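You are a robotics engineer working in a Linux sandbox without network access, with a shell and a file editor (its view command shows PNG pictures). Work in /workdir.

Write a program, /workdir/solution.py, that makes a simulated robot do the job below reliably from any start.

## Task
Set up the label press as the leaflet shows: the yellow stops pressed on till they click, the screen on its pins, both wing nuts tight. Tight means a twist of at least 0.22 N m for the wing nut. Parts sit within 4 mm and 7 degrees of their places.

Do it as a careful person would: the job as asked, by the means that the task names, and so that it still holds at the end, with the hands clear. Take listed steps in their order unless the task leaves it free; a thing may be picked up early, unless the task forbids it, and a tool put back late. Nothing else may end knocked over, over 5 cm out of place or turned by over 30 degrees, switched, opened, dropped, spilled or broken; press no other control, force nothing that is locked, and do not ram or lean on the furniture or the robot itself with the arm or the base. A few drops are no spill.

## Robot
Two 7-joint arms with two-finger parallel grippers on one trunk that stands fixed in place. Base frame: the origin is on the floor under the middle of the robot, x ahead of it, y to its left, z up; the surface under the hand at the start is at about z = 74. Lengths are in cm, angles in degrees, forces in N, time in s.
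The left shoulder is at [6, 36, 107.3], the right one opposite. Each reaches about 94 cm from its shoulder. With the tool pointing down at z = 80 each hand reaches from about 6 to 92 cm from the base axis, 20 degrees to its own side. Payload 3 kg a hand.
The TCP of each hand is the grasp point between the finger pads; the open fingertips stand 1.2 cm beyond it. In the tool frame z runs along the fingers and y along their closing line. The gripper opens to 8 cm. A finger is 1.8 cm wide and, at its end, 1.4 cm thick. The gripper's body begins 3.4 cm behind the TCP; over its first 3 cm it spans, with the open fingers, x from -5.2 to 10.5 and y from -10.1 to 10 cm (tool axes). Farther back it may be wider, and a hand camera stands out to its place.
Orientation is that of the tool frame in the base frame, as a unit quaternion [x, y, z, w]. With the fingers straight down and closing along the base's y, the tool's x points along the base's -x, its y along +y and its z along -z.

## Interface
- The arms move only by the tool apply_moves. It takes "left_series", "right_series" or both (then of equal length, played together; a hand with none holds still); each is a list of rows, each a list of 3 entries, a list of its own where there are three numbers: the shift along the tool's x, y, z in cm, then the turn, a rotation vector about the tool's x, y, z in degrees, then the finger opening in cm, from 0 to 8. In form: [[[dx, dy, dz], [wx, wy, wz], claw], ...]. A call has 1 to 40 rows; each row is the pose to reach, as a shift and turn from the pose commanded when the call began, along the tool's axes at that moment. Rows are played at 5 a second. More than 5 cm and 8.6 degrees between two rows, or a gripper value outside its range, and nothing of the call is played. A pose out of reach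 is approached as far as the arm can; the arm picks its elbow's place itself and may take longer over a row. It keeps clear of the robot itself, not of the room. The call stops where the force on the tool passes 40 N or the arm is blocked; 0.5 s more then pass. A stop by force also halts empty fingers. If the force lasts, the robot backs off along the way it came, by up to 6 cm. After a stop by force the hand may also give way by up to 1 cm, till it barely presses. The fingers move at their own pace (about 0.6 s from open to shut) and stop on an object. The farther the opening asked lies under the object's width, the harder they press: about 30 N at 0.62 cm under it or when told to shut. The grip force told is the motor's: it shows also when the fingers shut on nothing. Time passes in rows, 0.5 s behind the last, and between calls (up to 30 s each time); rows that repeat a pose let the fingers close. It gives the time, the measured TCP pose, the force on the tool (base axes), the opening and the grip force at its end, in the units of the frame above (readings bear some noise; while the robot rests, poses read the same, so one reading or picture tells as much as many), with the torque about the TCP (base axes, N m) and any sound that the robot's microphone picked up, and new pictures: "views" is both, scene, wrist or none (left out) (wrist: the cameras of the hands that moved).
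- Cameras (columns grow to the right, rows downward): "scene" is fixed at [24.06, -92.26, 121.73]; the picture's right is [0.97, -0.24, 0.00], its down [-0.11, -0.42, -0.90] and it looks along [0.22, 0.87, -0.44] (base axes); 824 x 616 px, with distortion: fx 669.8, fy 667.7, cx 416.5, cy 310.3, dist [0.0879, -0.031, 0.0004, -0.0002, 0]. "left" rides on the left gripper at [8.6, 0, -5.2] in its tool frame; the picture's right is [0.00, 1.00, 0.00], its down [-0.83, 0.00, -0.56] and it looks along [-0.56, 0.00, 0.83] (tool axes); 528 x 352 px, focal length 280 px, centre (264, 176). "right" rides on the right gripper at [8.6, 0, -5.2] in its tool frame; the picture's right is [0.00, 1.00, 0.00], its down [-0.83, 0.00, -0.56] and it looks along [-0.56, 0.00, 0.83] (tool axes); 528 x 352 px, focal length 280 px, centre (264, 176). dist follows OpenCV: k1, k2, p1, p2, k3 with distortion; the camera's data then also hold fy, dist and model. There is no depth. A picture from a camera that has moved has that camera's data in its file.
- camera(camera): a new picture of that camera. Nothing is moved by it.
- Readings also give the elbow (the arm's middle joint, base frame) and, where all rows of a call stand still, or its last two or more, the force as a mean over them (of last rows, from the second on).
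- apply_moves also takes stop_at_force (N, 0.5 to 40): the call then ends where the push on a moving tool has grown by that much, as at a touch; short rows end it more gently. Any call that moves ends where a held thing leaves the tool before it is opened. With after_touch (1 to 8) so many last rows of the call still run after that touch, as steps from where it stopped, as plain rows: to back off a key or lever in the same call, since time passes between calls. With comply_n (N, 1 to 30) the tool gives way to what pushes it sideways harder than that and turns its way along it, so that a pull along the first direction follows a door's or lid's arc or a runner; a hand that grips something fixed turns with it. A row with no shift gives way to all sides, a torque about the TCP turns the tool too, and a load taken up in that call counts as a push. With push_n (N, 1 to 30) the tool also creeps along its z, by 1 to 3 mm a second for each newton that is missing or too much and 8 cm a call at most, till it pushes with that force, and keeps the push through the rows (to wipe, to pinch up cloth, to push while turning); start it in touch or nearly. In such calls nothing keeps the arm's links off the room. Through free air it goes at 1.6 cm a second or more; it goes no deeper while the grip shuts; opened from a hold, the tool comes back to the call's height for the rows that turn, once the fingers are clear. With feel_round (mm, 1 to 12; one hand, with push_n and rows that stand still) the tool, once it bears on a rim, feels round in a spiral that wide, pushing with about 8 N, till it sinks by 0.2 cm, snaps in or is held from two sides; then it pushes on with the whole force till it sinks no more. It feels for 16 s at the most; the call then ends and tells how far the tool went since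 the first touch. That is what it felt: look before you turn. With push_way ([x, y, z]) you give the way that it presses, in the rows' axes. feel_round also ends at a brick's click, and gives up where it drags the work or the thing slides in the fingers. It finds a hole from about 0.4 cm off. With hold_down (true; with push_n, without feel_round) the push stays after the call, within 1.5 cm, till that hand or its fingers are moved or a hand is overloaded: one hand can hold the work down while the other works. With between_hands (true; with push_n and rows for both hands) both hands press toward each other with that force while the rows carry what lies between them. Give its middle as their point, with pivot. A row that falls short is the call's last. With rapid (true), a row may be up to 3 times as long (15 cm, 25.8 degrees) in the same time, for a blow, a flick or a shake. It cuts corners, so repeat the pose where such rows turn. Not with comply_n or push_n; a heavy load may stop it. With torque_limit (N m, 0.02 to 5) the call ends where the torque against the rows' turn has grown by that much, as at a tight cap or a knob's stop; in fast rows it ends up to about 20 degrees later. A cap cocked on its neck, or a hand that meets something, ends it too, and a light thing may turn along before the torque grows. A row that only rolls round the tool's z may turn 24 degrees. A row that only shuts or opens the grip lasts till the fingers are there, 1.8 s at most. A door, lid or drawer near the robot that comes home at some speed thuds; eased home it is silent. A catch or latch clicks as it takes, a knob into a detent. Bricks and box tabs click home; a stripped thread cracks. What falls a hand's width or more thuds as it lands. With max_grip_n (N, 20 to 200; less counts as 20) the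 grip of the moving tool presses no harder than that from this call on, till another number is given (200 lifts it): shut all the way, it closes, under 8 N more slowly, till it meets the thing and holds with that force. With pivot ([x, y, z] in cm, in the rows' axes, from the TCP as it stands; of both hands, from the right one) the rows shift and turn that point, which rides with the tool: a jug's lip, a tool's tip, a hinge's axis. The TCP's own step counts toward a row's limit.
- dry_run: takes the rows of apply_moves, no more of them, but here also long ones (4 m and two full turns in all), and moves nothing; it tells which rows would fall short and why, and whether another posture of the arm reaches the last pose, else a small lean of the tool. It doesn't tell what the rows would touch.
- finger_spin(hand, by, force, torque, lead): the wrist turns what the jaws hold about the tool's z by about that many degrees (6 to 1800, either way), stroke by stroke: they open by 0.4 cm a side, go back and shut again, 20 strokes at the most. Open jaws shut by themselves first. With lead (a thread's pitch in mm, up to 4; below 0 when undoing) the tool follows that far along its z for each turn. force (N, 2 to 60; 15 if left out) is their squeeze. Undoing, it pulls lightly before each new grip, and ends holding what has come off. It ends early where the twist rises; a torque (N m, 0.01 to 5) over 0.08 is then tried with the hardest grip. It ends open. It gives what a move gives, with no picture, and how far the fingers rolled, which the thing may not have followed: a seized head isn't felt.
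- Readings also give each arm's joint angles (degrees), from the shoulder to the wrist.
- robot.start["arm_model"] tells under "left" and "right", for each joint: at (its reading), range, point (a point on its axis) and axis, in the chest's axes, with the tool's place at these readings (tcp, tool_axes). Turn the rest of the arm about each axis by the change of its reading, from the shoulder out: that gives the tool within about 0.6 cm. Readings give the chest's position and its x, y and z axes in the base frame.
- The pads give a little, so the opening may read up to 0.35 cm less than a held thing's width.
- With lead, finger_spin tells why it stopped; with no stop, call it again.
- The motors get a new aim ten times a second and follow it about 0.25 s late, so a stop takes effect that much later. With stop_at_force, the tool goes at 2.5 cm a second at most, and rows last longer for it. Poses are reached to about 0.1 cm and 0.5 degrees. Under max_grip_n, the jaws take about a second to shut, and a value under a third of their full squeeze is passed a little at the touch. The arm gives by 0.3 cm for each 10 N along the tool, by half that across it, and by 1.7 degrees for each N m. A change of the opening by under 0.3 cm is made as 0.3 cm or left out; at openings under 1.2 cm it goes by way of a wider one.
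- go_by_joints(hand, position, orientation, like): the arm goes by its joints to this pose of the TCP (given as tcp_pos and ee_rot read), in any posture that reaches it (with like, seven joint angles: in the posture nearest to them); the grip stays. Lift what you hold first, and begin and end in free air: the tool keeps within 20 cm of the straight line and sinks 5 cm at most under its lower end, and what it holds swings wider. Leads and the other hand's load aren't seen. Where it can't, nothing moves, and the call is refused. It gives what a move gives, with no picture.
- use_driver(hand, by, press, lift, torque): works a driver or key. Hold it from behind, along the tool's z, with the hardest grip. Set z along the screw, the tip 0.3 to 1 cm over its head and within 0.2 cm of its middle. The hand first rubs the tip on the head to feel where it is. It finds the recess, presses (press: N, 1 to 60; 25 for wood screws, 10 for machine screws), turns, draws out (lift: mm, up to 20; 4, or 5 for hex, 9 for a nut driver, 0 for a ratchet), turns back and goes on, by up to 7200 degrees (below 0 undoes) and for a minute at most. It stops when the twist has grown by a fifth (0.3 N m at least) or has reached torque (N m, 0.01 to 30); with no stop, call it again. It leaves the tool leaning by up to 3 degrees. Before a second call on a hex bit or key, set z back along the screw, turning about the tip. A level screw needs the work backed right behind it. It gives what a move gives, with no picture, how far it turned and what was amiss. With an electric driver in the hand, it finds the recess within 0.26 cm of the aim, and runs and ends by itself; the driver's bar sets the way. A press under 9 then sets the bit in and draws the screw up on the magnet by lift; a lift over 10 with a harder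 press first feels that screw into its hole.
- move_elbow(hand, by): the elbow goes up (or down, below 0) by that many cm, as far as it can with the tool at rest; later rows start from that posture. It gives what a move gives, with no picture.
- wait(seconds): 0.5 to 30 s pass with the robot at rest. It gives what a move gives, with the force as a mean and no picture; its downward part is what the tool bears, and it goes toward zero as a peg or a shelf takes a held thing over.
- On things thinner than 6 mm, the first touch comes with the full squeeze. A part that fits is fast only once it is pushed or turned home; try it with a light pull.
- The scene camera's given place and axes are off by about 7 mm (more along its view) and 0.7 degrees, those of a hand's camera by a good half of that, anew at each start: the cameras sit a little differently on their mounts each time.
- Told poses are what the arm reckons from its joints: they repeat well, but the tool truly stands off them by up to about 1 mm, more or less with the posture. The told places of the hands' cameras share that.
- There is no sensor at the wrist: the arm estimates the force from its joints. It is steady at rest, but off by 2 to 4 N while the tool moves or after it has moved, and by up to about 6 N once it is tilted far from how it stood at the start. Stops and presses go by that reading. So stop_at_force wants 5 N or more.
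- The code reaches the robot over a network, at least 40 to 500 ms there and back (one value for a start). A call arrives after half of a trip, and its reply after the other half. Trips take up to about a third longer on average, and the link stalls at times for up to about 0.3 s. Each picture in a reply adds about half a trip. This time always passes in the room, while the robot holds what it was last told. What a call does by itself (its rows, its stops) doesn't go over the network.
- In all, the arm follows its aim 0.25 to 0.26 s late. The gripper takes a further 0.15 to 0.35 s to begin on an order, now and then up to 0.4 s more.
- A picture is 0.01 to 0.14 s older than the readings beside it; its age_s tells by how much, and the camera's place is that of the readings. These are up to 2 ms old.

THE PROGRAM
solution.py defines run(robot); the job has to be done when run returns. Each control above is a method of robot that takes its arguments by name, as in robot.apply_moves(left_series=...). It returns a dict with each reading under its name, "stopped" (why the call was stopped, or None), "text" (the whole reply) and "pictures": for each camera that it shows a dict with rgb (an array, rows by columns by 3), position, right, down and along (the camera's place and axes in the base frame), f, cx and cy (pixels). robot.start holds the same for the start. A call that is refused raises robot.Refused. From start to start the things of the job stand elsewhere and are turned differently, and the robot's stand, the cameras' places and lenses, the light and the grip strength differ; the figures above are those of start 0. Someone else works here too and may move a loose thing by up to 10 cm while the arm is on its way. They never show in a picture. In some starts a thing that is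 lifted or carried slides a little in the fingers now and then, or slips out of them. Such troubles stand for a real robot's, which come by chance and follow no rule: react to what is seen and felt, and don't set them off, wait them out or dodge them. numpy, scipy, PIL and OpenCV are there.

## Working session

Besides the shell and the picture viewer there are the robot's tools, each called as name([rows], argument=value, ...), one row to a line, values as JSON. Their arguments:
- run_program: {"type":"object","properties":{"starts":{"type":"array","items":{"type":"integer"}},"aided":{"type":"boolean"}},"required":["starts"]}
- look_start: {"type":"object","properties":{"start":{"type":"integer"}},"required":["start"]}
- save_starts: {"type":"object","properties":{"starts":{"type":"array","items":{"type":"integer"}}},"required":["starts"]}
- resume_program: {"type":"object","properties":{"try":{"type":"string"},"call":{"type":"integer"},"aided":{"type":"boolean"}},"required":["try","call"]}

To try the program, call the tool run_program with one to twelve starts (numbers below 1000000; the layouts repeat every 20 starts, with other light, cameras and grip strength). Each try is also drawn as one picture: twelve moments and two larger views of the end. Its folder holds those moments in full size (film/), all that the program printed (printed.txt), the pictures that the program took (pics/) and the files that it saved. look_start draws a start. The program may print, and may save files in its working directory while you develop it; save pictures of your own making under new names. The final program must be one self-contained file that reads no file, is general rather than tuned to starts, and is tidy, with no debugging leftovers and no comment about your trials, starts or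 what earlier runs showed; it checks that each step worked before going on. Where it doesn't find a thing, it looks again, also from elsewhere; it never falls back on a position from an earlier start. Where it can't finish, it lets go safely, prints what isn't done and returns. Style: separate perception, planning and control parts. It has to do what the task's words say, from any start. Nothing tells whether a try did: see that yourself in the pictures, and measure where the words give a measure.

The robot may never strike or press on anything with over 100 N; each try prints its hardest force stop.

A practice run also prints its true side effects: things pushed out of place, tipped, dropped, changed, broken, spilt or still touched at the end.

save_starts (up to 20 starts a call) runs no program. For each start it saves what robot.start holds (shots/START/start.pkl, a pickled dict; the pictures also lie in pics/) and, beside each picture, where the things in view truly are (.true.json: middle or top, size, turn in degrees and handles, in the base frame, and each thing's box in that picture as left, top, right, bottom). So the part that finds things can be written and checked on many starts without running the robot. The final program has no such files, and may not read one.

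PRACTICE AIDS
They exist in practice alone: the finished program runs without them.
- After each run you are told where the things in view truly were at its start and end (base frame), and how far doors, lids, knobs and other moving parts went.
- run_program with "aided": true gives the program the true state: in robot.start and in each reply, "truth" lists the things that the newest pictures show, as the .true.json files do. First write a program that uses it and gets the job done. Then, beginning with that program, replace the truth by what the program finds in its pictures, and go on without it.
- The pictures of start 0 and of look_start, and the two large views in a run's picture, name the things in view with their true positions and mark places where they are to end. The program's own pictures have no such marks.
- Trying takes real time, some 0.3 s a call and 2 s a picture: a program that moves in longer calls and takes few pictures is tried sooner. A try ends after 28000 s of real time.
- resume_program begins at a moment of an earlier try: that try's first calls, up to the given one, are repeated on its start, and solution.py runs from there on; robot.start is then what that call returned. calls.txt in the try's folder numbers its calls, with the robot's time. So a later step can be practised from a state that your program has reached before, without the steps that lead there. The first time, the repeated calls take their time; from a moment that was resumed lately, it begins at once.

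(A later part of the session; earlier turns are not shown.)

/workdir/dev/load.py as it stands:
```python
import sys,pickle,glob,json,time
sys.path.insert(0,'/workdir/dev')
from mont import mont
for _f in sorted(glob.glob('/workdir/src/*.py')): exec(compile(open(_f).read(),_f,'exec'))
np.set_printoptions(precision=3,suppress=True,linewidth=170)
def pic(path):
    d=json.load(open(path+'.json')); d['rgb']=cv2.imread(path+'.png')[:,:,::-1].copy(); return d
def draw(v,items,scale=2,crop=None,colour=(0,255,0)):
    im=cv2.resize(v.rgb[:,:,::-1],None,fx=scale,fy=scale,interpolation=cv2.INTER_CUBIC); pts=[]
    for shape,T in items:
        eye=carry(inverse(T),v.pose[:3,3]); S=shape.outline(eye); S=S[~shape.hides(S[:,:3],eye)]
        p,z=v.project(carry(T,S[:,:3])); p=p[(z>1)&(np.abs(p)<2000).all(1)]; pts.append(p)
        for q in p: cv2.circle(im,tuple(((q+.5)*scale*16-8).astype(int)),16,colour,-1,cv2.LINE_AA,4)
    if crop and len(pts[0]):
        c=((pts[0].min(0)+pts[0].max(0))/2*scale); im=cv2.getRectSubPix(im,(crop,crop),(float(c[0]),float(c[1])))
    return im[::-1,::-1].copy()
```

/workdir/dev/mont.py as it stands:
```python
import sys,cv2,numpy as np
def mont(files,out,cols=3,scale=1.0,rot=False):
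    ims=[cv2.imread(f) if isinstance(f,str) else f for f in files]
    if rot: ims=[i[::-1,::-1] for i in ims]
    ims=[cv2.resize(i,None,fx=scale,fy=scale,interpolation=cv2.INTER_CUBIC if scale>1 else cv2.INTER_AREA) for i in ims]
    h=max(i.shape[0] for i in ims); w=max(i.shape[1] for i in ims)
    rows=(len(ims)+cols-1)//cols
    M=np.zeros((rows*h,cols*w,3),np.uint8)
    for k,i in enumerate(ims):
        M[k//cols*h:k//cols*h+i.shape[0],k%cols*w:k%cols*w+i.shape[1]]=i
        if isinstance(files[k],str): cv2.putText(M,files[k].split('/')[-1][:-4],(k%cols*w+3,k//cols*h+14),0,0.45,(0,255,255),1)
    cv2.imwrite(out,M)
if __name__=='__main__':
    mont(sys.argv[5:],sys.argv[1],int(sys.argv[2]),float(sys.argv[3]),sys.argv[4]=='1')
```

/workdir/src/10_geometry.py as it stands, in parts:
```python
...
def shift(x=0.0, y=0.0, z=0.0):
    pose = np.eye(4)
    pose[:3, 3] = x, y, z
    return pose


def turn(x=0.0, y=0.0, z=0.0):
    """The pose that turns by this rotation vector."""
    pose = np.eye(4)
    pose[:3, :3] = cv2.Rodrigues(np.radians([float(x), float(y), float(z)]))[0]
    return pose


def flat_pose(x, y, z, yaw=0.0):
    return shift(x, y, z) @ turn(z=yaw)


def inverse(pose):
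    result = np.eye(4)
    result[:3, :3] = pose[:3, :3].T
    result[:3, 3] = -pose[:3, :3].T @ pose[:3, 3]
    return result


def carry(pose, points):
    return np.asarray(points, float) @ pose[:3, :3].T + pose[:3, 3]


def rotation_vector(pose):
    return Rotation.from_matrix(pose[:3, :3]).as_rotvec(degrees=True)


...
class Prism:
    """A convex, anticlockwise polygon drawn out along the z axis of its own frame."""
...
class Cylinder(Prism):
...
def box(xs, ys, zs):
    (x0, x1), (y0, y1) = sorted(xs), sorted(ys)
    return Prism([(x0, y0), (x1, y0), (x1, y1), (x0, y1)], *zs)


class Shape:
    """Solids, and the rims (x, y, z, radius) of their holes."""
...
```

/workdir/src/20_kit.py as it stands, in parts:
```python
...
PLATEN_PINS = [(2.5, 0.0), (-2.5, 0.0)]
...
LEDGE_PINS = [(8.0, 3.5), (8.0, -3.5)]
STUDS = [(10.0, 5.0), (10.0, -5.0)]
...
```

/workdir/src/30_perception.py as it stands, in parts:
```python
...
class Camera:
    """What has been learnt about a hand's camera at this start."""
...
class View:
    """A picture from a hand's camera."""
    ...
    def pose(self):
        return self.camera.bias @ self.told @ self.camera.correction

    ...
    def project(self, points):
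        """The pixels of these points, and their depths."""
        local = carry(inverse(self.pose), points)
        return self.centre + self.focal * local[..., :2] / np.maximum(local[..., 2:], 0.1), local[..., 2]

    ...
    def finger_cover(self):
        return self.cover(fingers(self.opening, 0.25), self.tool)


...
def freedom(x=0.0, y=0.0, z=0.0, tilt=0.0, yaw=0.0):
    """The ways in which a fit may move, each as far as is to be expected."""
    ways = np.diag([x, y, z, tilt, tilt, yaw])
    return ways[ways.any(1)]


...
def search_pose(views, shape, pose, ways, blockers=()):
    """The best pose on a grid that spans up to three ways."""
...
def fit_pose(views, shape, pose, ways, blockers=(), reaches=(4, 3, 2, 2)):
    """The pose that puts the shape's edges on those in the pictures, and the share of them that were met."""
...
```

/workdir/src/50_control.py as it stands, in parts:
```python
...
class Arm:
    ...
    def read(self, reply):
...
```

View /tmp/m.png

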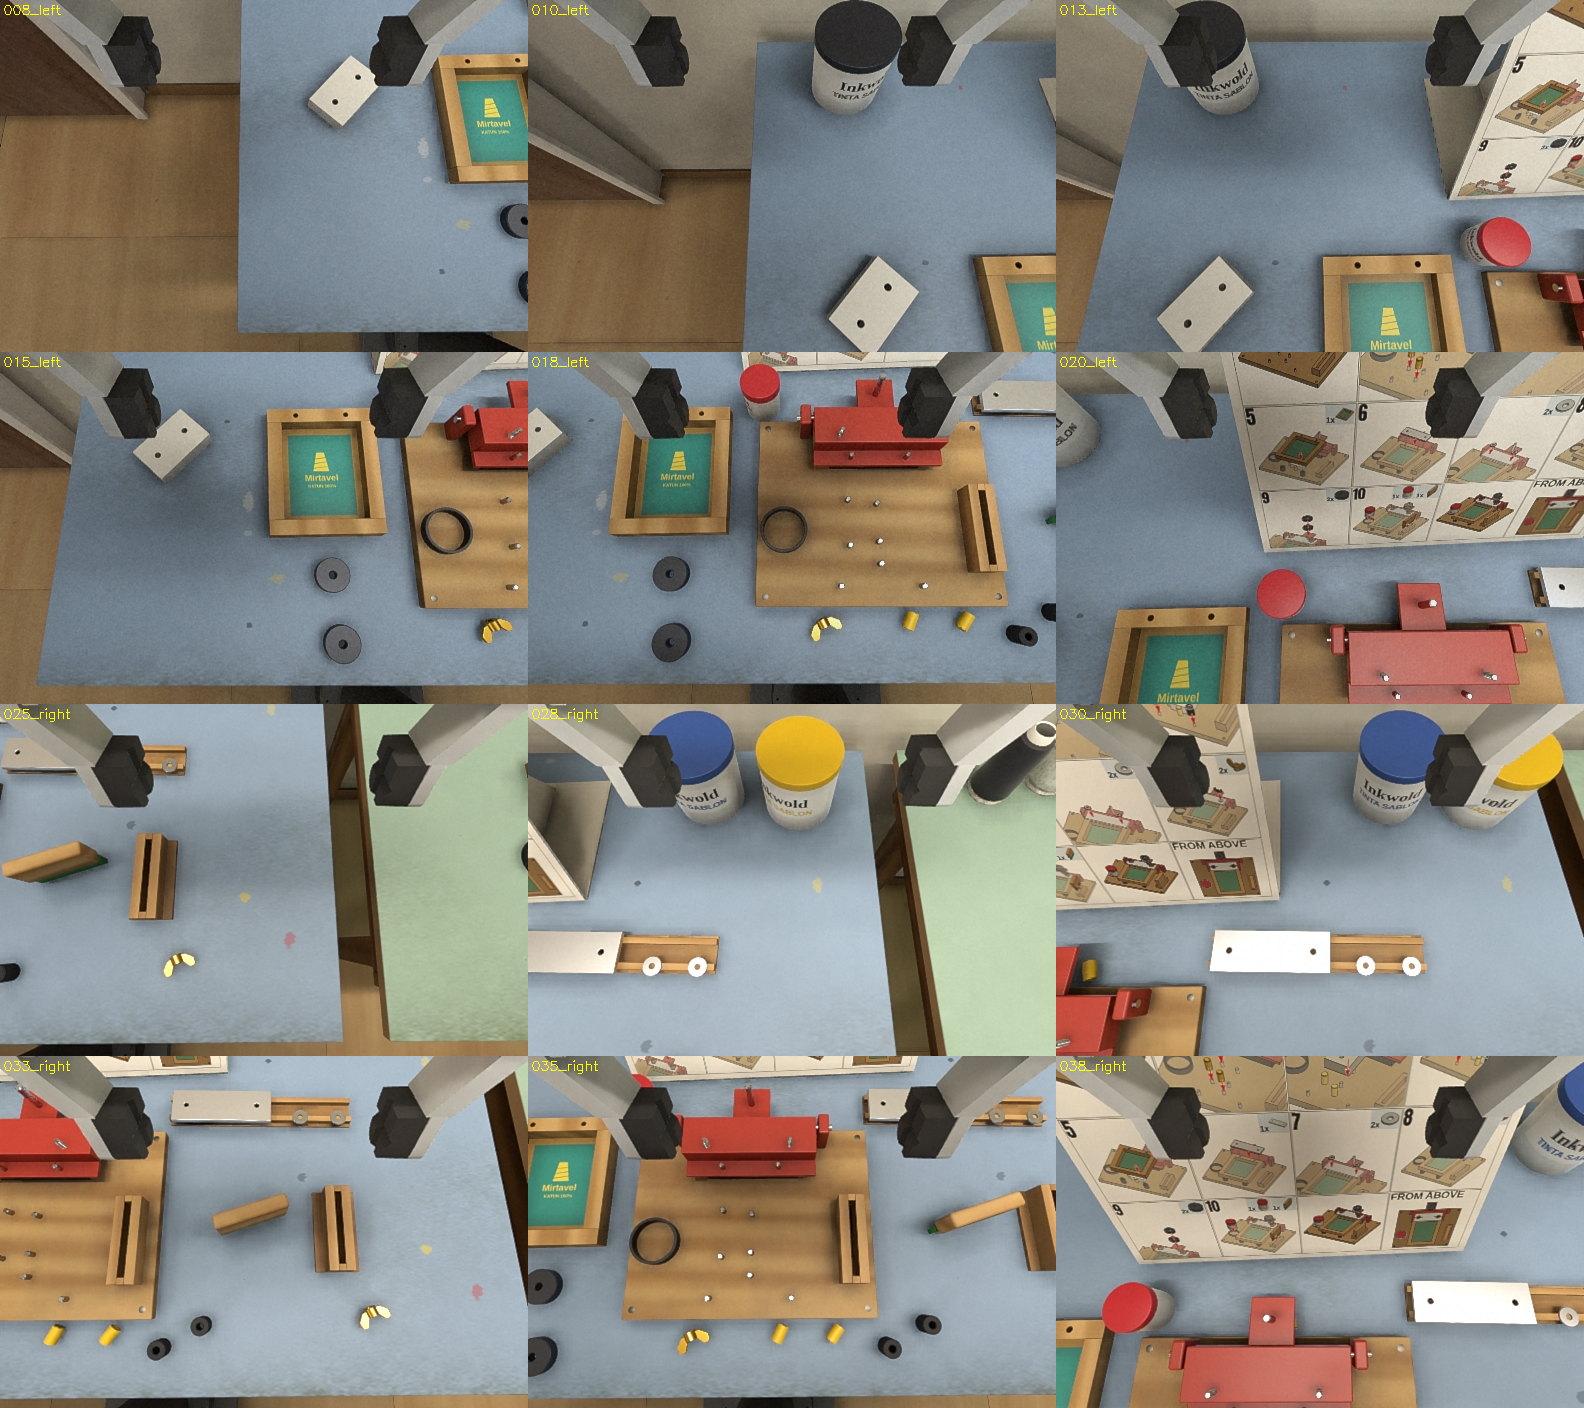

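```bash
cd /workdir; python3 dev/mont.py /tmp/m.png 3 1.0 1 runs/003_start0/pics/0{02,03,05,06,07,09,10,11,13,14}_right.png; python3 dev/mont.py /tmp/m2.png 3 1.0 1 runs/004_start0/pics/0{17,18,19,22,24,26}_right.png runs/004_start0/pics/0{29,31,32,34}_left.png
```

```text
(no output)
```

View /tmp/m.png

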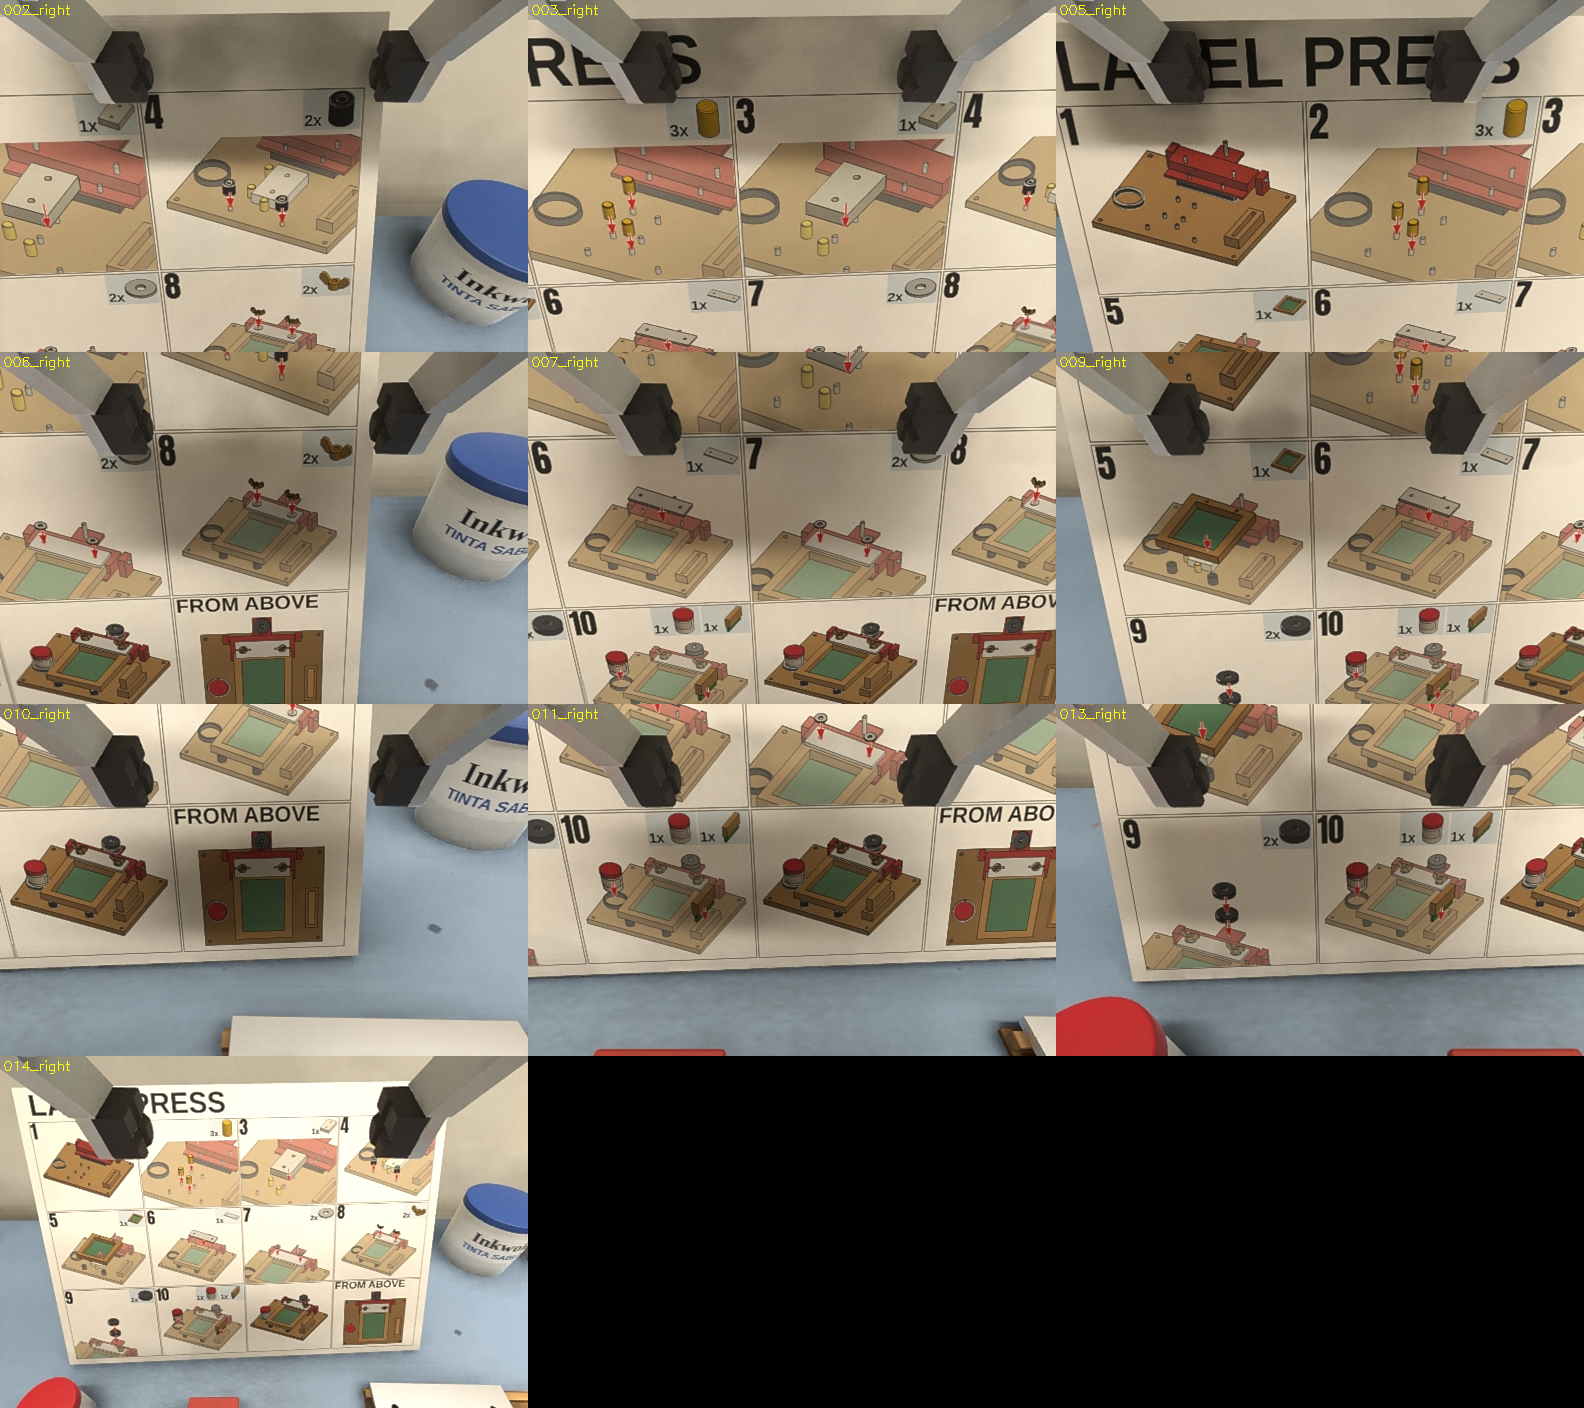

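View /tmp/m2.png

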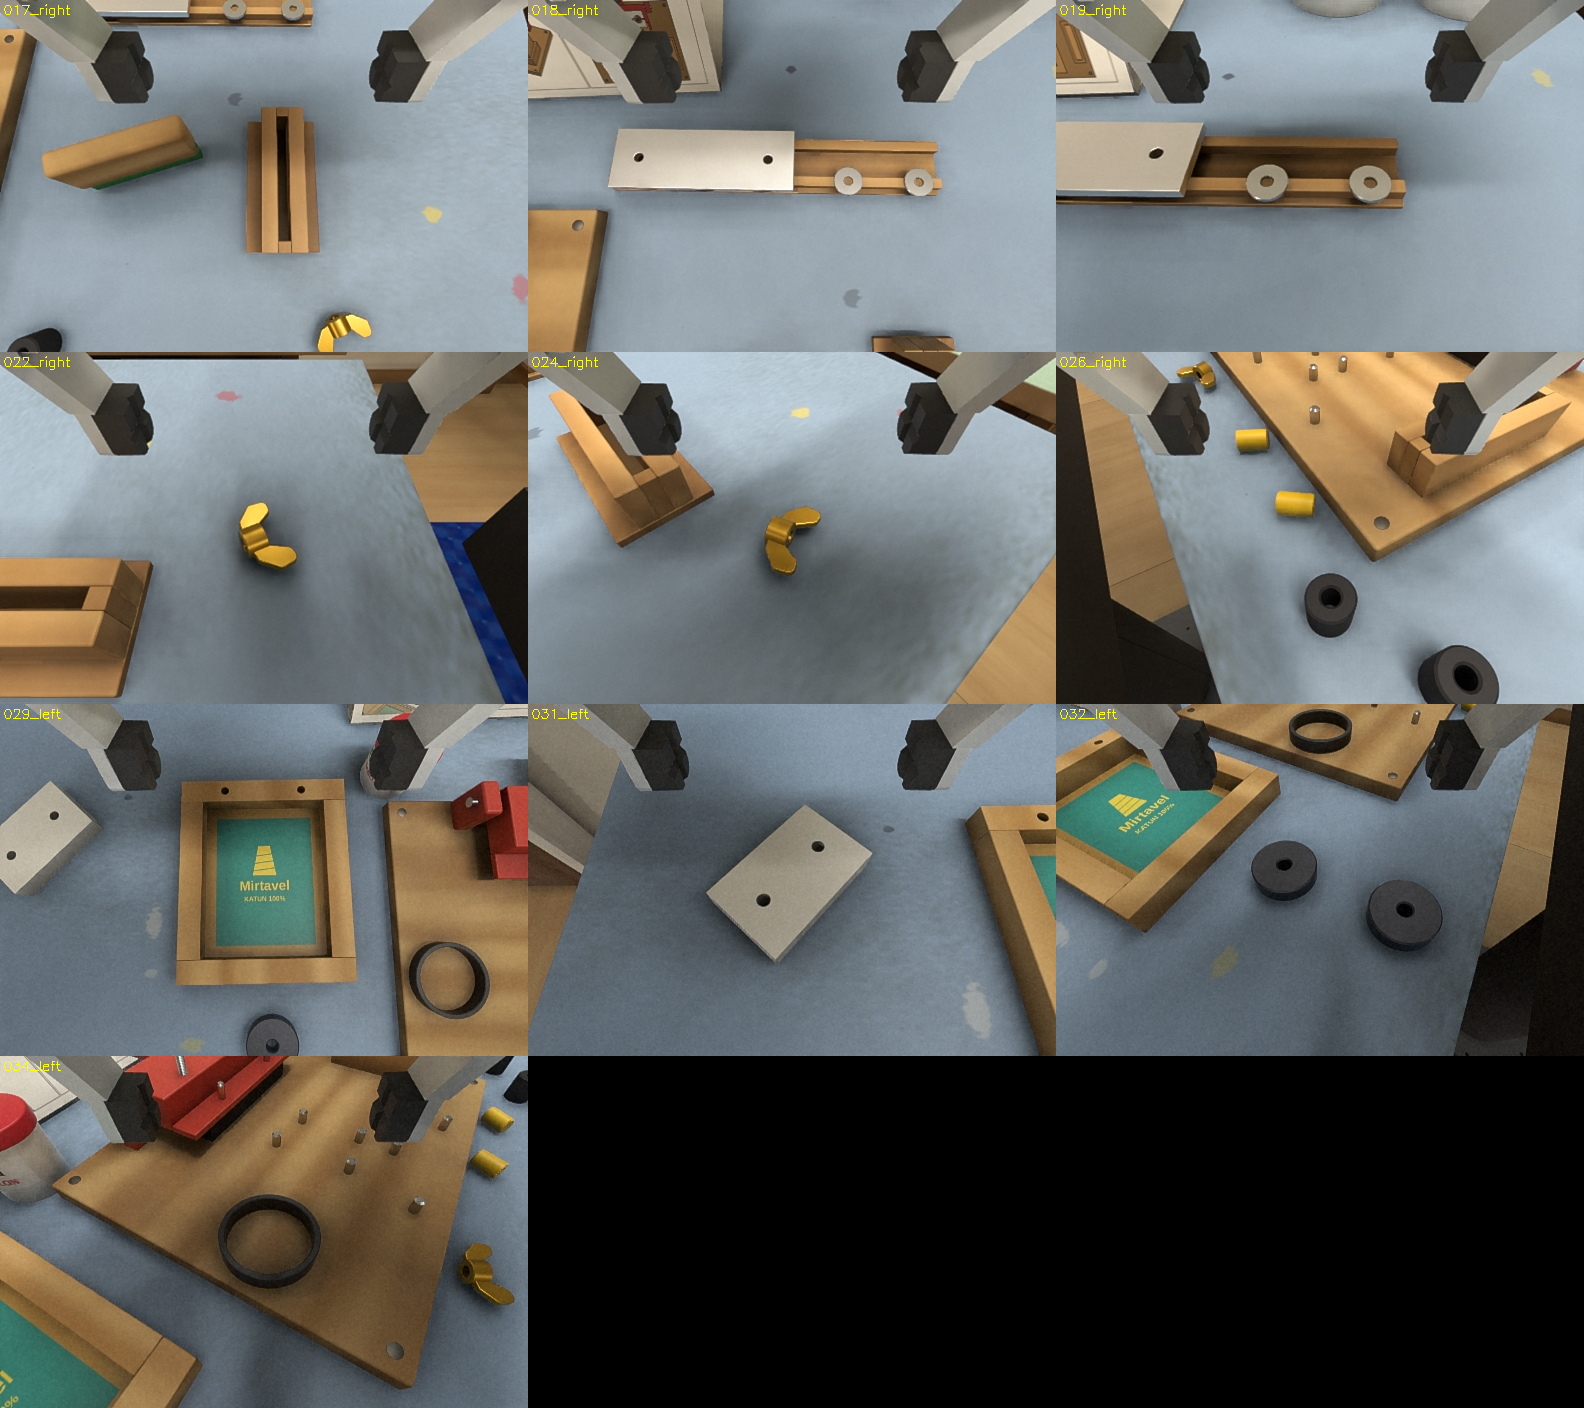

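```bash
cd /workdir; cat > /tmp/c1.py <<'E'
exec(open('/workdir/dev/load.py').read())
for s in range(20):
    out=[]
    for side in('left','right'):
        p=pic(f'/workdir/shots/{s}/pics/000_{side}'); f=p['rgb'].reshape(-1,3).astype(float)
        m=(f[:,2]>1.08*f[:,0])&(f[:,2]>70)
        c=np.median(f[m],0); out.append(f'{m.mean():.2f} {c} {np.log(c[0]/c[1]):.2f} {np.log(c[2]/c[1]):.2f}')
    print(s,*out)
mont([f'/workdir/shots/{s}/pics/000_scene.png' for s in range(20)],'/tmp/m.png',4,0.5)
E
python3 /tmp/c1.py
```

```text
0 0.43 [ 95. 107. 117.] -0.12 0.09 0.29 [135. 148. 157.] -0.09 0.06
1 0.38 [104. 115. 123.] -0.10 0.07 0.42 [119. 133. 144.] -0.11 0.08
2 0.39 [106. 117. 133.] -0.10 0.13 0.40 [142. 156. 174.] -0.09 0.11
3 0.39 [102. 114. 133.] -0.11 0.15 0.44 [118. 123. 136.] -0.04 0.10
4 0.32 [115. 135. 147.] -0.16 0.09 0.40 [164. 182. 194.] -0.10 0.06
5 0.39 [ 97. 110. 118.] -0.13 0.07 0.36 [121. 134. 144.] -0.10 0.07
6 0.44 [130. 161. 189.] -0.21 0.16 0.40 [185. 216. 244.] -0.15 0.12
7 0.37 [122. 140. 150.] -0.14 0.07 0.48 [169. 190. 208.] -0.12 0.09
8 0.46 [ 97. 110. 123.] -0.13 0.11 0.53 [118. 142. 166.] -0.19 0.16
9 0.36 [108. 123. 129.] -0.13 0.05 0.39 [164. 183. 192.] -0.11 0.05
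10 0.36 [101. 116. 138.] -0.14 0.17 0.52 [117. 141. 164.] -0.19 0.15
11 0.38 [123. 141. 155.] -0.14 0.09 0.43 [149. 169. 189.] -0.13 0.11
12 0.42 [136. 152. 170.] -0.11 0.11 0.60 [119. 138. 160.] -0.15 0.15
13 0.40 [ 93. 105. 114.] -0.12 0.08 0.39 [136. 146. 155.] -0.07 0.06
14 0.55 [112. 132. 144.] -0.16 0.09 0.56 [146. 167. 180.] -0.13 0.07
15 0.36 [ 91. 107. 115.] -0.16 0.07 0.36 [122. 138. 152.] -0.12 0.10
16 0.39 [119. 129. 137.] -0.08 0.06 0.40 [162. 181. 194.] -0.11 0.07
17 0.41 [102. 121. 138.] -0.17 0.13 0.42 [124. 142. 162.] -0.14 0.13
18 0.42 [124. 140. 148.] -0.12 0.06 0.36 [171. 184. 192.] -0.07 0.04
19 0.34 [109. 128. 145.] -0.16 0.12 0.46 [117. 133. 149.] -0.13 0.11
```

View /tmp/m.png

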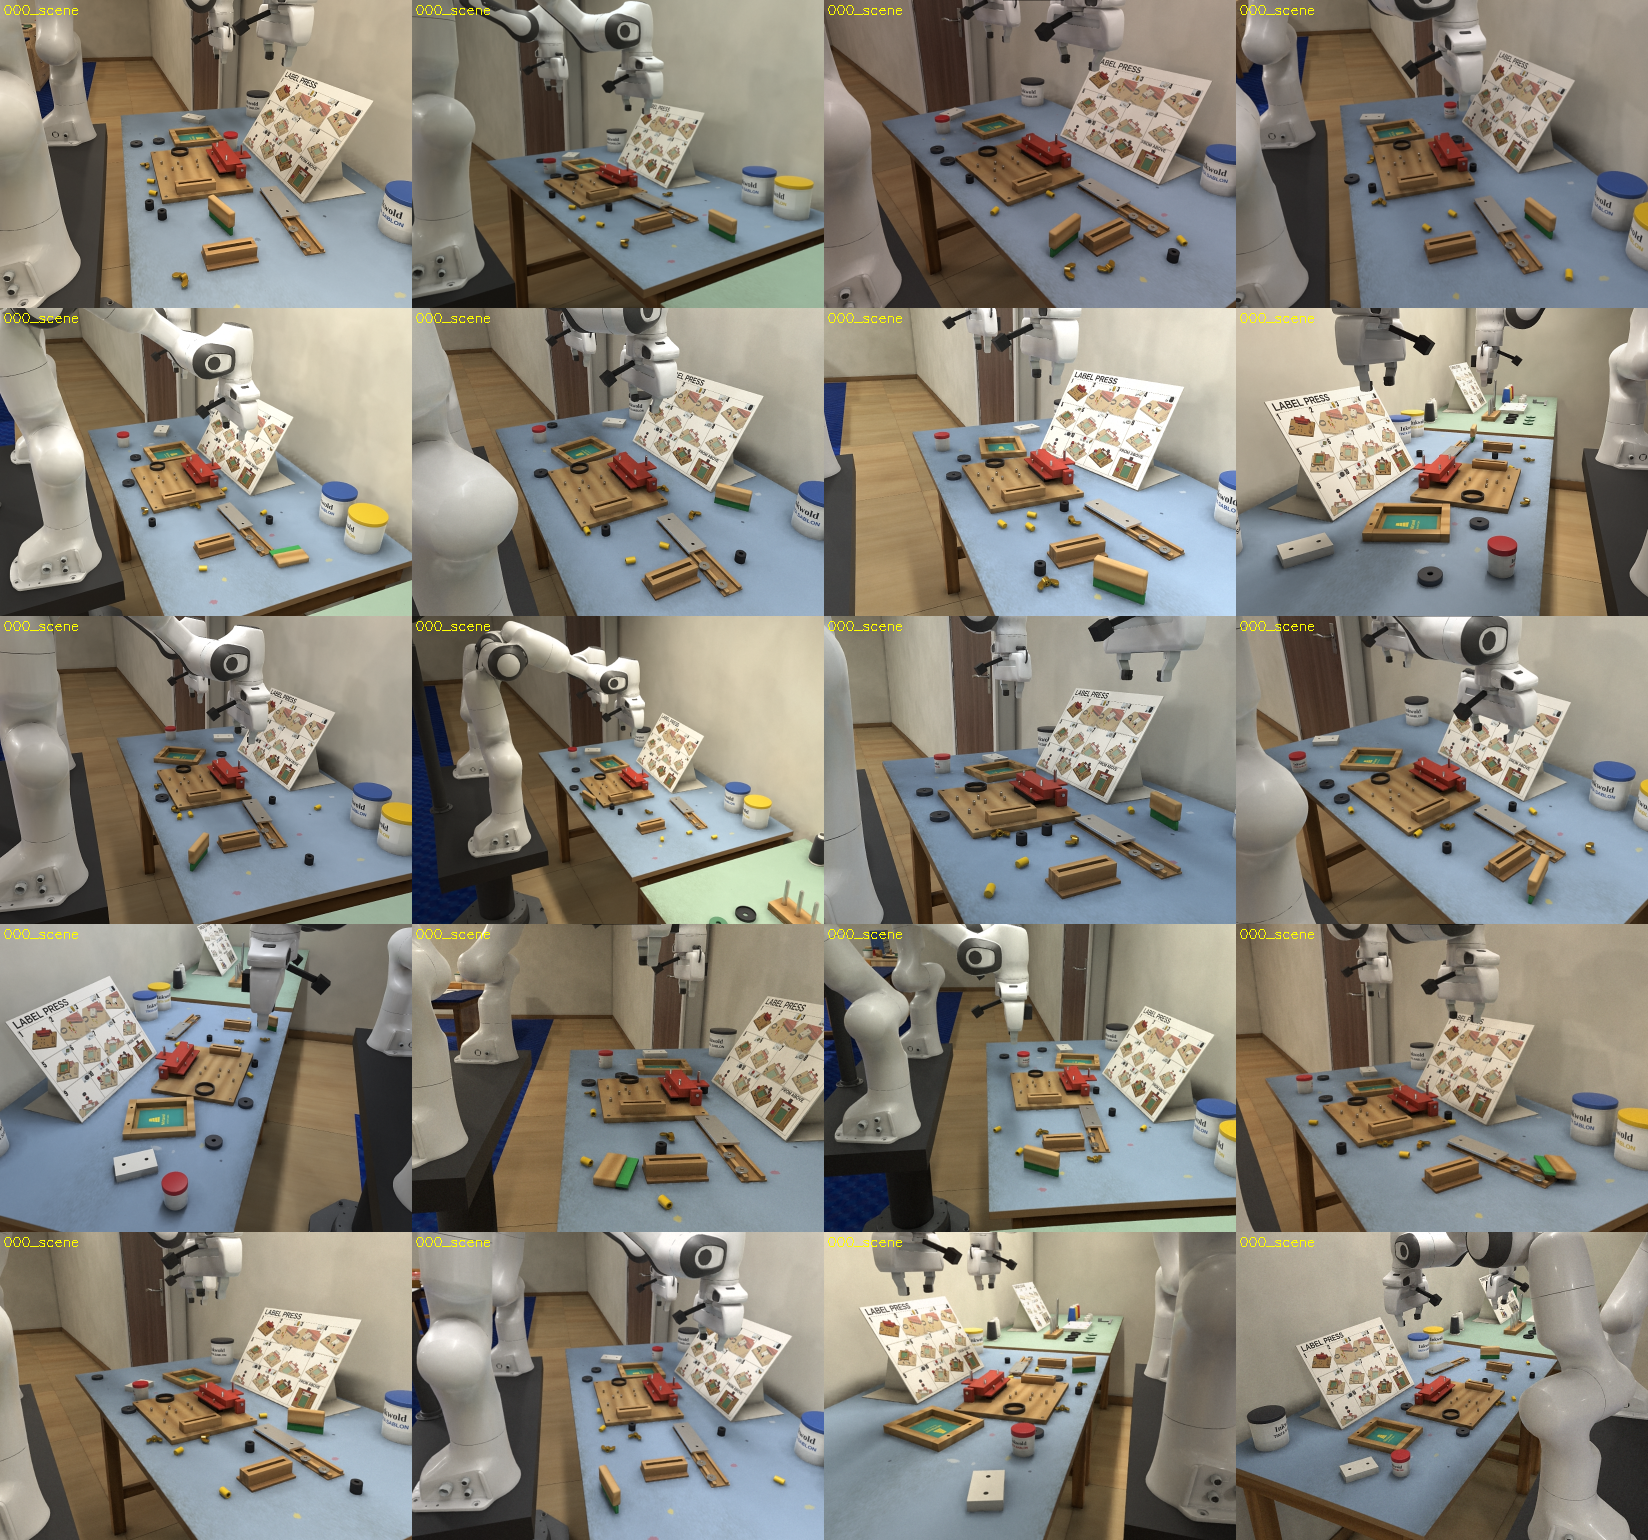

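```bash
cd /workdir; cat > /tmp/c1.py <<'E'
exec(open('/workdir/dev/load.py').read())
for s in (0,9):
    log,truth=pickle.load(open(f'/workdir/runs/008_start{s}/log.pkl','rb'))
    for side,tag,gap,p,_,_ in log:
        v=View(p,Camera(),gap); fc=v.finger_cover(); f=v.rgb[~fc].astype(float)
        m=(f[:,2]>1.12*f[:,0])&(f[:,2]>70)&(f[:,1]<f[:,2])&(f[:,2]<2*f[:,0])
        c=np.median(f[m],0); g=np.median(v.rgb[335:350,10:40].reshape(-1,3),0)
        print(s,side[0],tag[0],f'{m.mean():.2f} {c} {np.log(c[0]/c[1]):.2f} {np.log(c[2]/c[1]):.2f} mean',v.rgb.mean((0,1)).round(),np.percentile(f[m][:,1],[2,98]))
E
python3 /tmp/c1.py
```

```text
0 l s 0.42 [126. 141. 153.] -0.11 0.08 mean [118. 114. 105.] [109. 158.]
0 l s 0.43 [116. 131. 143.] -0.12 0.09 mean [112. 111. 105.] [ 83. 152.]
0 l s 0.51 [108. 122. 134.] -0.12 0.09 mean [122. 122. 118.] [ 84. 155.]
0 l s 0.56 [115. 129. 141.] -0.11 0.09 mean [118. 117. 111.] [ 88. 159.]
0 l s 0.51 [120. 135. 147.] -0.12 0.09 mean [123. 118. 111.] [ 87. 174.]
0 l s 0.37 [113. 127. 139.] -0.12 0.09 mean [135. 127. 119.] [ 87. 161.]
0 r s 0.49 [151. 164. 172.] -0.08 0.05 mean [142. 148. 139.] [121. 180.]
0 r s 0.44 [170. 184. 195.] -0.08 0.06 mean [155. 159. 148.] [100. 199.]
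0 r s 0.52 [158. 171. 180.] -0.08 0.05 mean [151. 148. 142.] [100. 187.]
0 r s 0.57 [163. 177. 186.] -0.08 0.05 mean [153. 148. 141.] [123. 192.]
0 r s 0.44 [148. 160. 169.] -0.08 0.05 mean [143. 134. 121.] [117. 186.]
0 r s 0.30 [146. 158. 166.] -0.08 0.05 mean [157. 144. 131.] [111. 184.]
0 l t 0.39 [122. 136. 149.] -0.11 0.09 mean [121. 109.  96.] [ 86. 178.]
0 l t 0.28 [102. 115. 125.] -0.12 0.08 mean [121. 103.  84.] [ 72. 151.]
0 l t 0.31 [119. 133. 145.] -0.11 0.09 mean [130. 112.  95.] [ 81. 179.]
0 l t 0.19 [114. 128. 138.] -0.12 0.08 mean [120.  99.  84.] [ 75. 172.]
0 l t 0.31 [114. 129. 141.] -0.12 0.09 mean [129. 107.  93.] [ 96. 176.]
0 l t 0.20 [100. 113. 123.] -0.12 0.08 mean [113.  90.  75.] [ 73. 156.]
0 r t 0.35 [139. 152. 161.] -0.09 0.06 mean [137. 121. 103.] [107. 189.]
0 r t 0.31 [133. 145. 152.] -0.09 0.05 mean [143. 123. 102.] [ 94. 191.]
0 r t 0.27 [125. 137. 145.] -0.09 0.06 mean [135. 112.  91.] [ 93. 166.]
0 r t 0.16 [140. 153. 160.] -0.09 0.04 mean [153. 122. 100.] [109. 168.]
0 r t 0.22 [129. 142. 149.] -0.10 0.05 mean [142. 113.  92.] [ 96. 177.]
0 r t 0.15 [120. 131. 138.] -0.09 0.05 mean [121.  95.  75.] [ 94. 157.]
9 l s 0.18 [140. 155. 164.] -0.10 0.06 mean [106.  95.  77.] [134. 171.]
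9 l s 0.34 [143. 158. 167.] -0.10 0.06 mean [114. 108.  98.] [ 99. 181.]
9 l s 0.54 [136. 151. 159.] -0.10 0.05 mean [132. 133. 126.] [ 89. 192.]
9 l s 0.31 [147. 163. 172.] -0.10 0.05 mean [121. 113.  98.] [ 87. 189.]
9 l s 0.32 [126. 140. 148.] -0.11 0.06 mean [120. 111.  94.] [ 98. 176.]
9 l s 0.44 [135. 150. 160.] -0.11 0.06 mean [154. 143. 129.] [107. 196.]
9 r s 0.33 [164. 182. 191.] -0.10 0.05 mean [141. 138. 119.] [134. 207.]
9 r s 0.60 [157. 176. 185.] -0.11 0.05 mean [145. 152. 146.] [121. 195.]
9 r s 0.51 [164. 183. 193.] -0.11 0.05 mean [159. 152. 140.] [130. 200.]
9 r s 0.36 [149. 166. 175.] -0.11 0.05 mean [123. 116. 100.] [104. 184.]
9 r s 0.32 [131. 149. 157.] -0.13 0.05 mean [126. 118.  99.] [105. 199.]
9 r s 0.39 [133. 149. 157.] -0.11 0.05 mean [141. 133. 117.] [103. 190.]
9 l t 0.39 [146. 162. 171.] -0.10 0.05 mean [145. 131. 113.] [109. 199.]
9 l t 0.25 [142. 158. 167.] -0.11 0.06 mean [158. 134. 107.] [106. 209.]
9 l t 0.27 [150. 165. 174.] -0.10 0.05 mean [150. 129. 106.] [109. 205.]
9 l t 0.24 [164. 180. 189.] -0.09 0.05 mean [173. 149. 127.] [110. 235.]
9 l t 0.31 [151. 168. 178.] -0.11 0.06 mean [158. 133. 115.] [122. 213.]
9 l t 0.23 [139. 155. 164.] -0.11 0.06 mean [137. 111.  93.] [ 96. 207.]
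9 r t 0.38 [131. 147. 154.] -0.12 0.05 mean [131. 118. 101.] [102. 184.]
9 r t 0.27 [125. 141. 148.] -0.12 0.05 mean [139. 120.  97.] [ 95. 194.]
9 r t 0.28 [133. 151. 160.] -0.13 0.06 mean [138. 118.  96.] [100. 193.]
9 r t 0.23 [142. 160. 167.] -0.12 0.04 mean [152. 128. 105.] [102. 174.]
9 r t 0.25 [145. 161. 169.] -0.10 0.05 mean [142. 117.  97.] [102. 180.]
9 r t 0.21 [131. 148. 157.] -0.12 0.06 mean [128. 101.  83.] [100. 175.]
```

```bash
cd /workdir; cat >> dev/load.py <<'E'
def cam0(side):
    c=Camera(); k={'right':(-0.079,0.456,0.051,-0.395,0.003,0.277),'left':(0.078,-0.157,-0.267,0.098,-0.014,0.132)}[side]
    c.correction=shift(*k[:3])@turn(*k[3:]); return c
def ortho(v,T,xs,ys,ppc,grid=1.0):
    """plane z=0 of T; x right, y up"""
    gx,gy=np.meshgrid(np.arange(xs[0],xs[1],1/ppc),np.arange(ys[1],ys[0],-1/ppc))
    p=v.project(carry(T,np.dstack([gx,gy,0*gx])))[0].astype(np.float32)
    im=cv2.remap(np.ascontiguousarray(v.rgb[:,:,::-1]),p[...,0],p[...,1],cv2.INTER_CUBIC); o=im.copy()
    for x in np.arange(np.ceil(xs[0]),xs[1],grid): c=int(round((x-xs[0])*ppc)); cv2.line(o,(c,0),(c,9999),(255,0,255) if x==0 else (255,255,255),1)
    for y in np.arange(np.ceil(ys[0]),ys[1],grid): c=int(round((ys[1]-y)*ppc)); cv2.line(o,(0,c),(9999,c),(255,0,255) if y==0 else (255,255,255),1)
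    return cv2.addWeighted(im,.7,o,.3,0)
E
cat > /tmp/c1.py <<'E'
exec(open('/workdir/dev/load.py').read())
def V(n,run='004_start0'): return View(pic(f'/workdir/runs/{run}/pics/{n}'),cam0(n.split('_')[1]),8)
ims=[]
for n in('022_right','024_right','017_right'):
    v=V(n); print(v.pose[:3,3]); ims.append(ortho(v,flat_pose(31.8,-45.5,74.85,-65),(-3,3),(-2.5,2.5),85,.5))
mont(ims,'/tmp/a.png',3)
ims=[]
for n,z in(('018_right',75.2),('019_right',75.2),('019_right',74.3),('018_right',75.8)):
    v=V(n); print(v.pose[:3,3]); ims.append(ortho(v,flat_pose(60.7,-26.2,z,-91),(-9.5,20),(-4,4),26))
mont(ims,'/tmp/b.png',2)
a=cv2.imread('/tmp/a.png');b=cv2.imread('/tmp/b.png');w=min(a.shape[1],b.shape[1]);cv2.imwrite('/tmp/m.png',np.vstack([a[:,:w],b[:,:w]]))
E
python3 /tmp/c1.py
```

```text
[ 31.591 -37.916  86.553]
[ 25.81  -40.622  86.533]
[ 37.245 -40.108  96.524]
[ 53.765 -33.048  96.363]
[ 50.766 -40.099  87.704]
[ 50.766 -40.099  87.704]
[ 53.765 -33.048  96.363]
```

View /tmp/m.png

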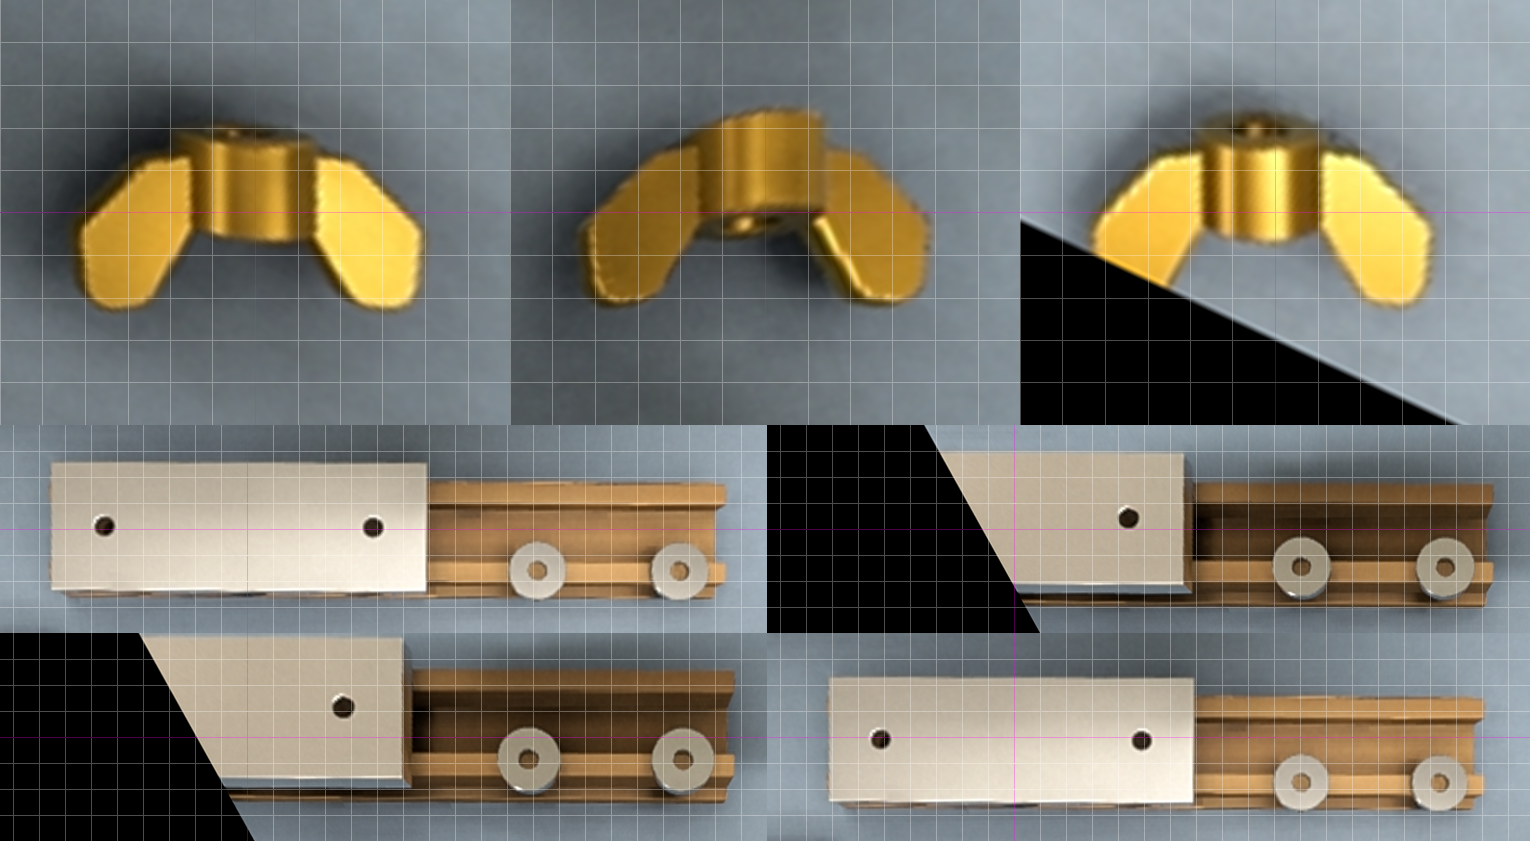

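```bash
cd /workdir; cat >> src/20_kit.py <<'E'

# A part's frame lies under its middle as it stands when fitted.
STOP = Shape([Cylinder(0, 0, 0.675, 0, 2.17)], [(0, 0, 0, 0.36)])
PLATEN = Shape([box((-4.5, 4.5), (-2.9, 2.9), (0, 2))], [(*pin, 2, 0.4) for pin in PLATEN_PINS], 0.5)
REST = Shape([Cylinder(0, 0, 1.09, 0, 2.27)], [(0, 0, 2.27, 0.43)])
SCREEN = Shape([box((7 * side, 9 * side), (-7.5, 7.5), (0, 2)) for side in (1, -1)]
               + [box((-7, 7), (5.5 * side, 7.5 * side), (0, 2)) for side in (1, -1)]
               + [box((-7, 7), (-5.5, 5.5), (0, 0.05))], [(*pin, 2, 0.38) for pin in LEDGE_PINS], 0.7)
BAR = Shape([box((-2.4, 2.4), (-7, 7), (0, 0.6))], [(0, y, 0.6, 0.38) for _, y in STUDS], 0.5)
WASHER = Shape([Cylinder(0, 0, 1.09, 0, 0.22)], [(0, 0, 0.22, 0.38)], 0.2)
WING = [(0.7, 0.32), (1.2, 0.38), (1.97, 1.15), (1.92, 1.9), (1.6, 2.1), (1.25, 1.98), (0.7, 1.15)]
NUT = Shape([Cylinder(0, 0, 0.75, 0, 1.18)] + [Prism(WING, -0.18, 0.18, turn(z=yaw) @ turn(x=90)) for yaw in (0, 180)],
            [(0, 0, z, 0.32) for z in (0, 1.18)], 0.2)
WEIGHT = Shape([Cylinder(0, 0, 2.2, 0, 1.2)], [(0, 0, 1.2, 0.5)])
POT = Shape([Cylinder(0, 0, 2.5, 0, 4.7), Cylinder(0, 0, 2.6, 4.7, 5.65)])
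SQUEEGEE = Shape([box((-4.5, 4.5), (-0.9, 0.9), (2.4, 6.05)), box((-4.5, 4.5), (-0.35, 0.35), (0, 2.4))], spacing=0.5)

# Things that are only in the way.
TRAY = Shape([box((-12.8, 12.8), (-2.4, 2.4), (0, 0.25))]
             + [box((-13, 13), (1.12 * side, 1.88 * side), (0.25, 1.2)) for side in (1, -1)], spacing=0.7)
BLOCK = Shape([box((-5.5, 5.5), (-2.75, 2.75), (0, 0.3)), box((-5.4, 5.4), (-1.6, 1.6), (0.3, 3.0)),
               box((-4.6, 4.6), (-0.43, 0.43), (0.3, 3.0))], spacing=0.5)
E
cat > /tmp/c1.py <<'E'
exec(open('/workdir/dev/load.py').read())
def V(n,run='004_start0'): return View(pic(f'/workdir/runs/{run}/pics/{n}'),cam0(n.split('_')[1]),8)
S='008_start0'
flat=freedom(.3,.3,0,0,3)
lie=lambda x,y,z,yaw,c: flat_pose(x,y,z,yaw)@turn(x=90)@shift(z=-c)
items=[('stop',STOP,lie(29.7,-13.3,74.67,-126,1.1),[V('026_right'),V('033_right',S),V('035_right',S)],110),
('platen',PLATEN,flat_pose(53.4,44.8,74,-42),[V('031_left'),V('013_left',S),V('015_left',S)],260),
('rest',REST,flat_pose(28.2,-19.6,74),[V('026_right'),V('033_right',S),V('035_right',S)],110),
('screen',SCREEN,flat_pose(49.6,24,74,1),[V('029_left'),V('032_left'),V('015_left',S)],260),
('bar',BAR,flat_pose(60.7,-26.2,75.2,-1),[V('018_right'),V('019_right'),V('030_right',S)],260),
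('washer',WASHER,flat_pose(59,-37.4,75.2),[V('019_right'),V('018_right'),V('030_right',S)],70),
('nut',NUT,lie(31.8,-45.5,74.75,-65,1),[V('022_right'),V('024_right'),V('033_right',S)],110),
('weight',WEIGHT,flat_pose(35.6,23.4,74),[V('032_left'),V('015_left',S),V('018_left',S)],110),
('pot',POT,flat_pose(59.9,12.1,74),[V('013_left',S),V('018_left',S),V('038_right',S)],130),
('sq',SQUEEGEE,flat_pose(43.8,-30.6,74,108),[V('017_right'),V('025_right',S),V('035_right',S)],200),
('tray',TRAY,flat_pose(60.4,-31.6,74,-91),[V('018_right'),V('019_right'),V('033_right',S)],360),
('block',BLOCK,flat_pose(41.3,-40.8,74,0),[V('017_right'),V('024_right'),V('022_right')],260),
]
ims=[]
for n,sh,T,vs,c in items:
    t=time.time()
    if n in('block','tray'): T=search_pose(vs,sh,T,freedom(1.5,1.5,0,0,5))
    T1,q=fit_pose(vs,sh,T,flat); print(n,T1[:3,3]-T[:3,3],rotation_vector(T1@inverse(T)),round(q,2),round(time.time()-t,3))
    for v in vs[:2]:
        im=draw(v,[(sh,T1)],scale=390/c,crop=390); ims.append(im)
mont(ims,'/tmp/m.png',4*1+0 if 0 else 4)
mont(ims[:12],'/tmp/m.png',4);mont(ims[12:],'/tmp/m2.png',4)
E
python3 /tmp/c1.py
```

```text
stop [-0.091  0.155  0.   ] [-0.     0.     0.126] 0.81 0.027
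platen [-0.048  0.05   0.   ] [ 0.     0.    -0.429] 0.92 0.025
rest [-0.145  0.11   0.   ] [0. 0. 0.] 0.85 0.034
screen [0.06  0.141 0.   ] [ 0.     0.    -0.042] 0.86 0.067
bar [-0.079  0.115  0.   ] [ 0.   0.  -0.1] 0.91 0.031
washer [-0.107  0.113  0.   ] [0. 0. 0.] 0.92 0.02
nut [-0.066  0.11   0.   ] [-0.     0.     0.371] 0.72 0.041
weight [-0.005  0.126  0.   ] [0. 0. 0.] 0.89 0.057
pot [-0.02   0.197  0.   ] [ 0.  0. -0.] 0.71 0.034
sq [-0.111  0.13   0.   ] [0.    0.    0.355] 0.62 0.032
tray [-0.004 -0.006  0.   ] [0.    0.    0.232] 0.48 0.199
block [-0.013 -0.022  0.   ] [ 0.     0.    -0.659] 0.56 0.102
```

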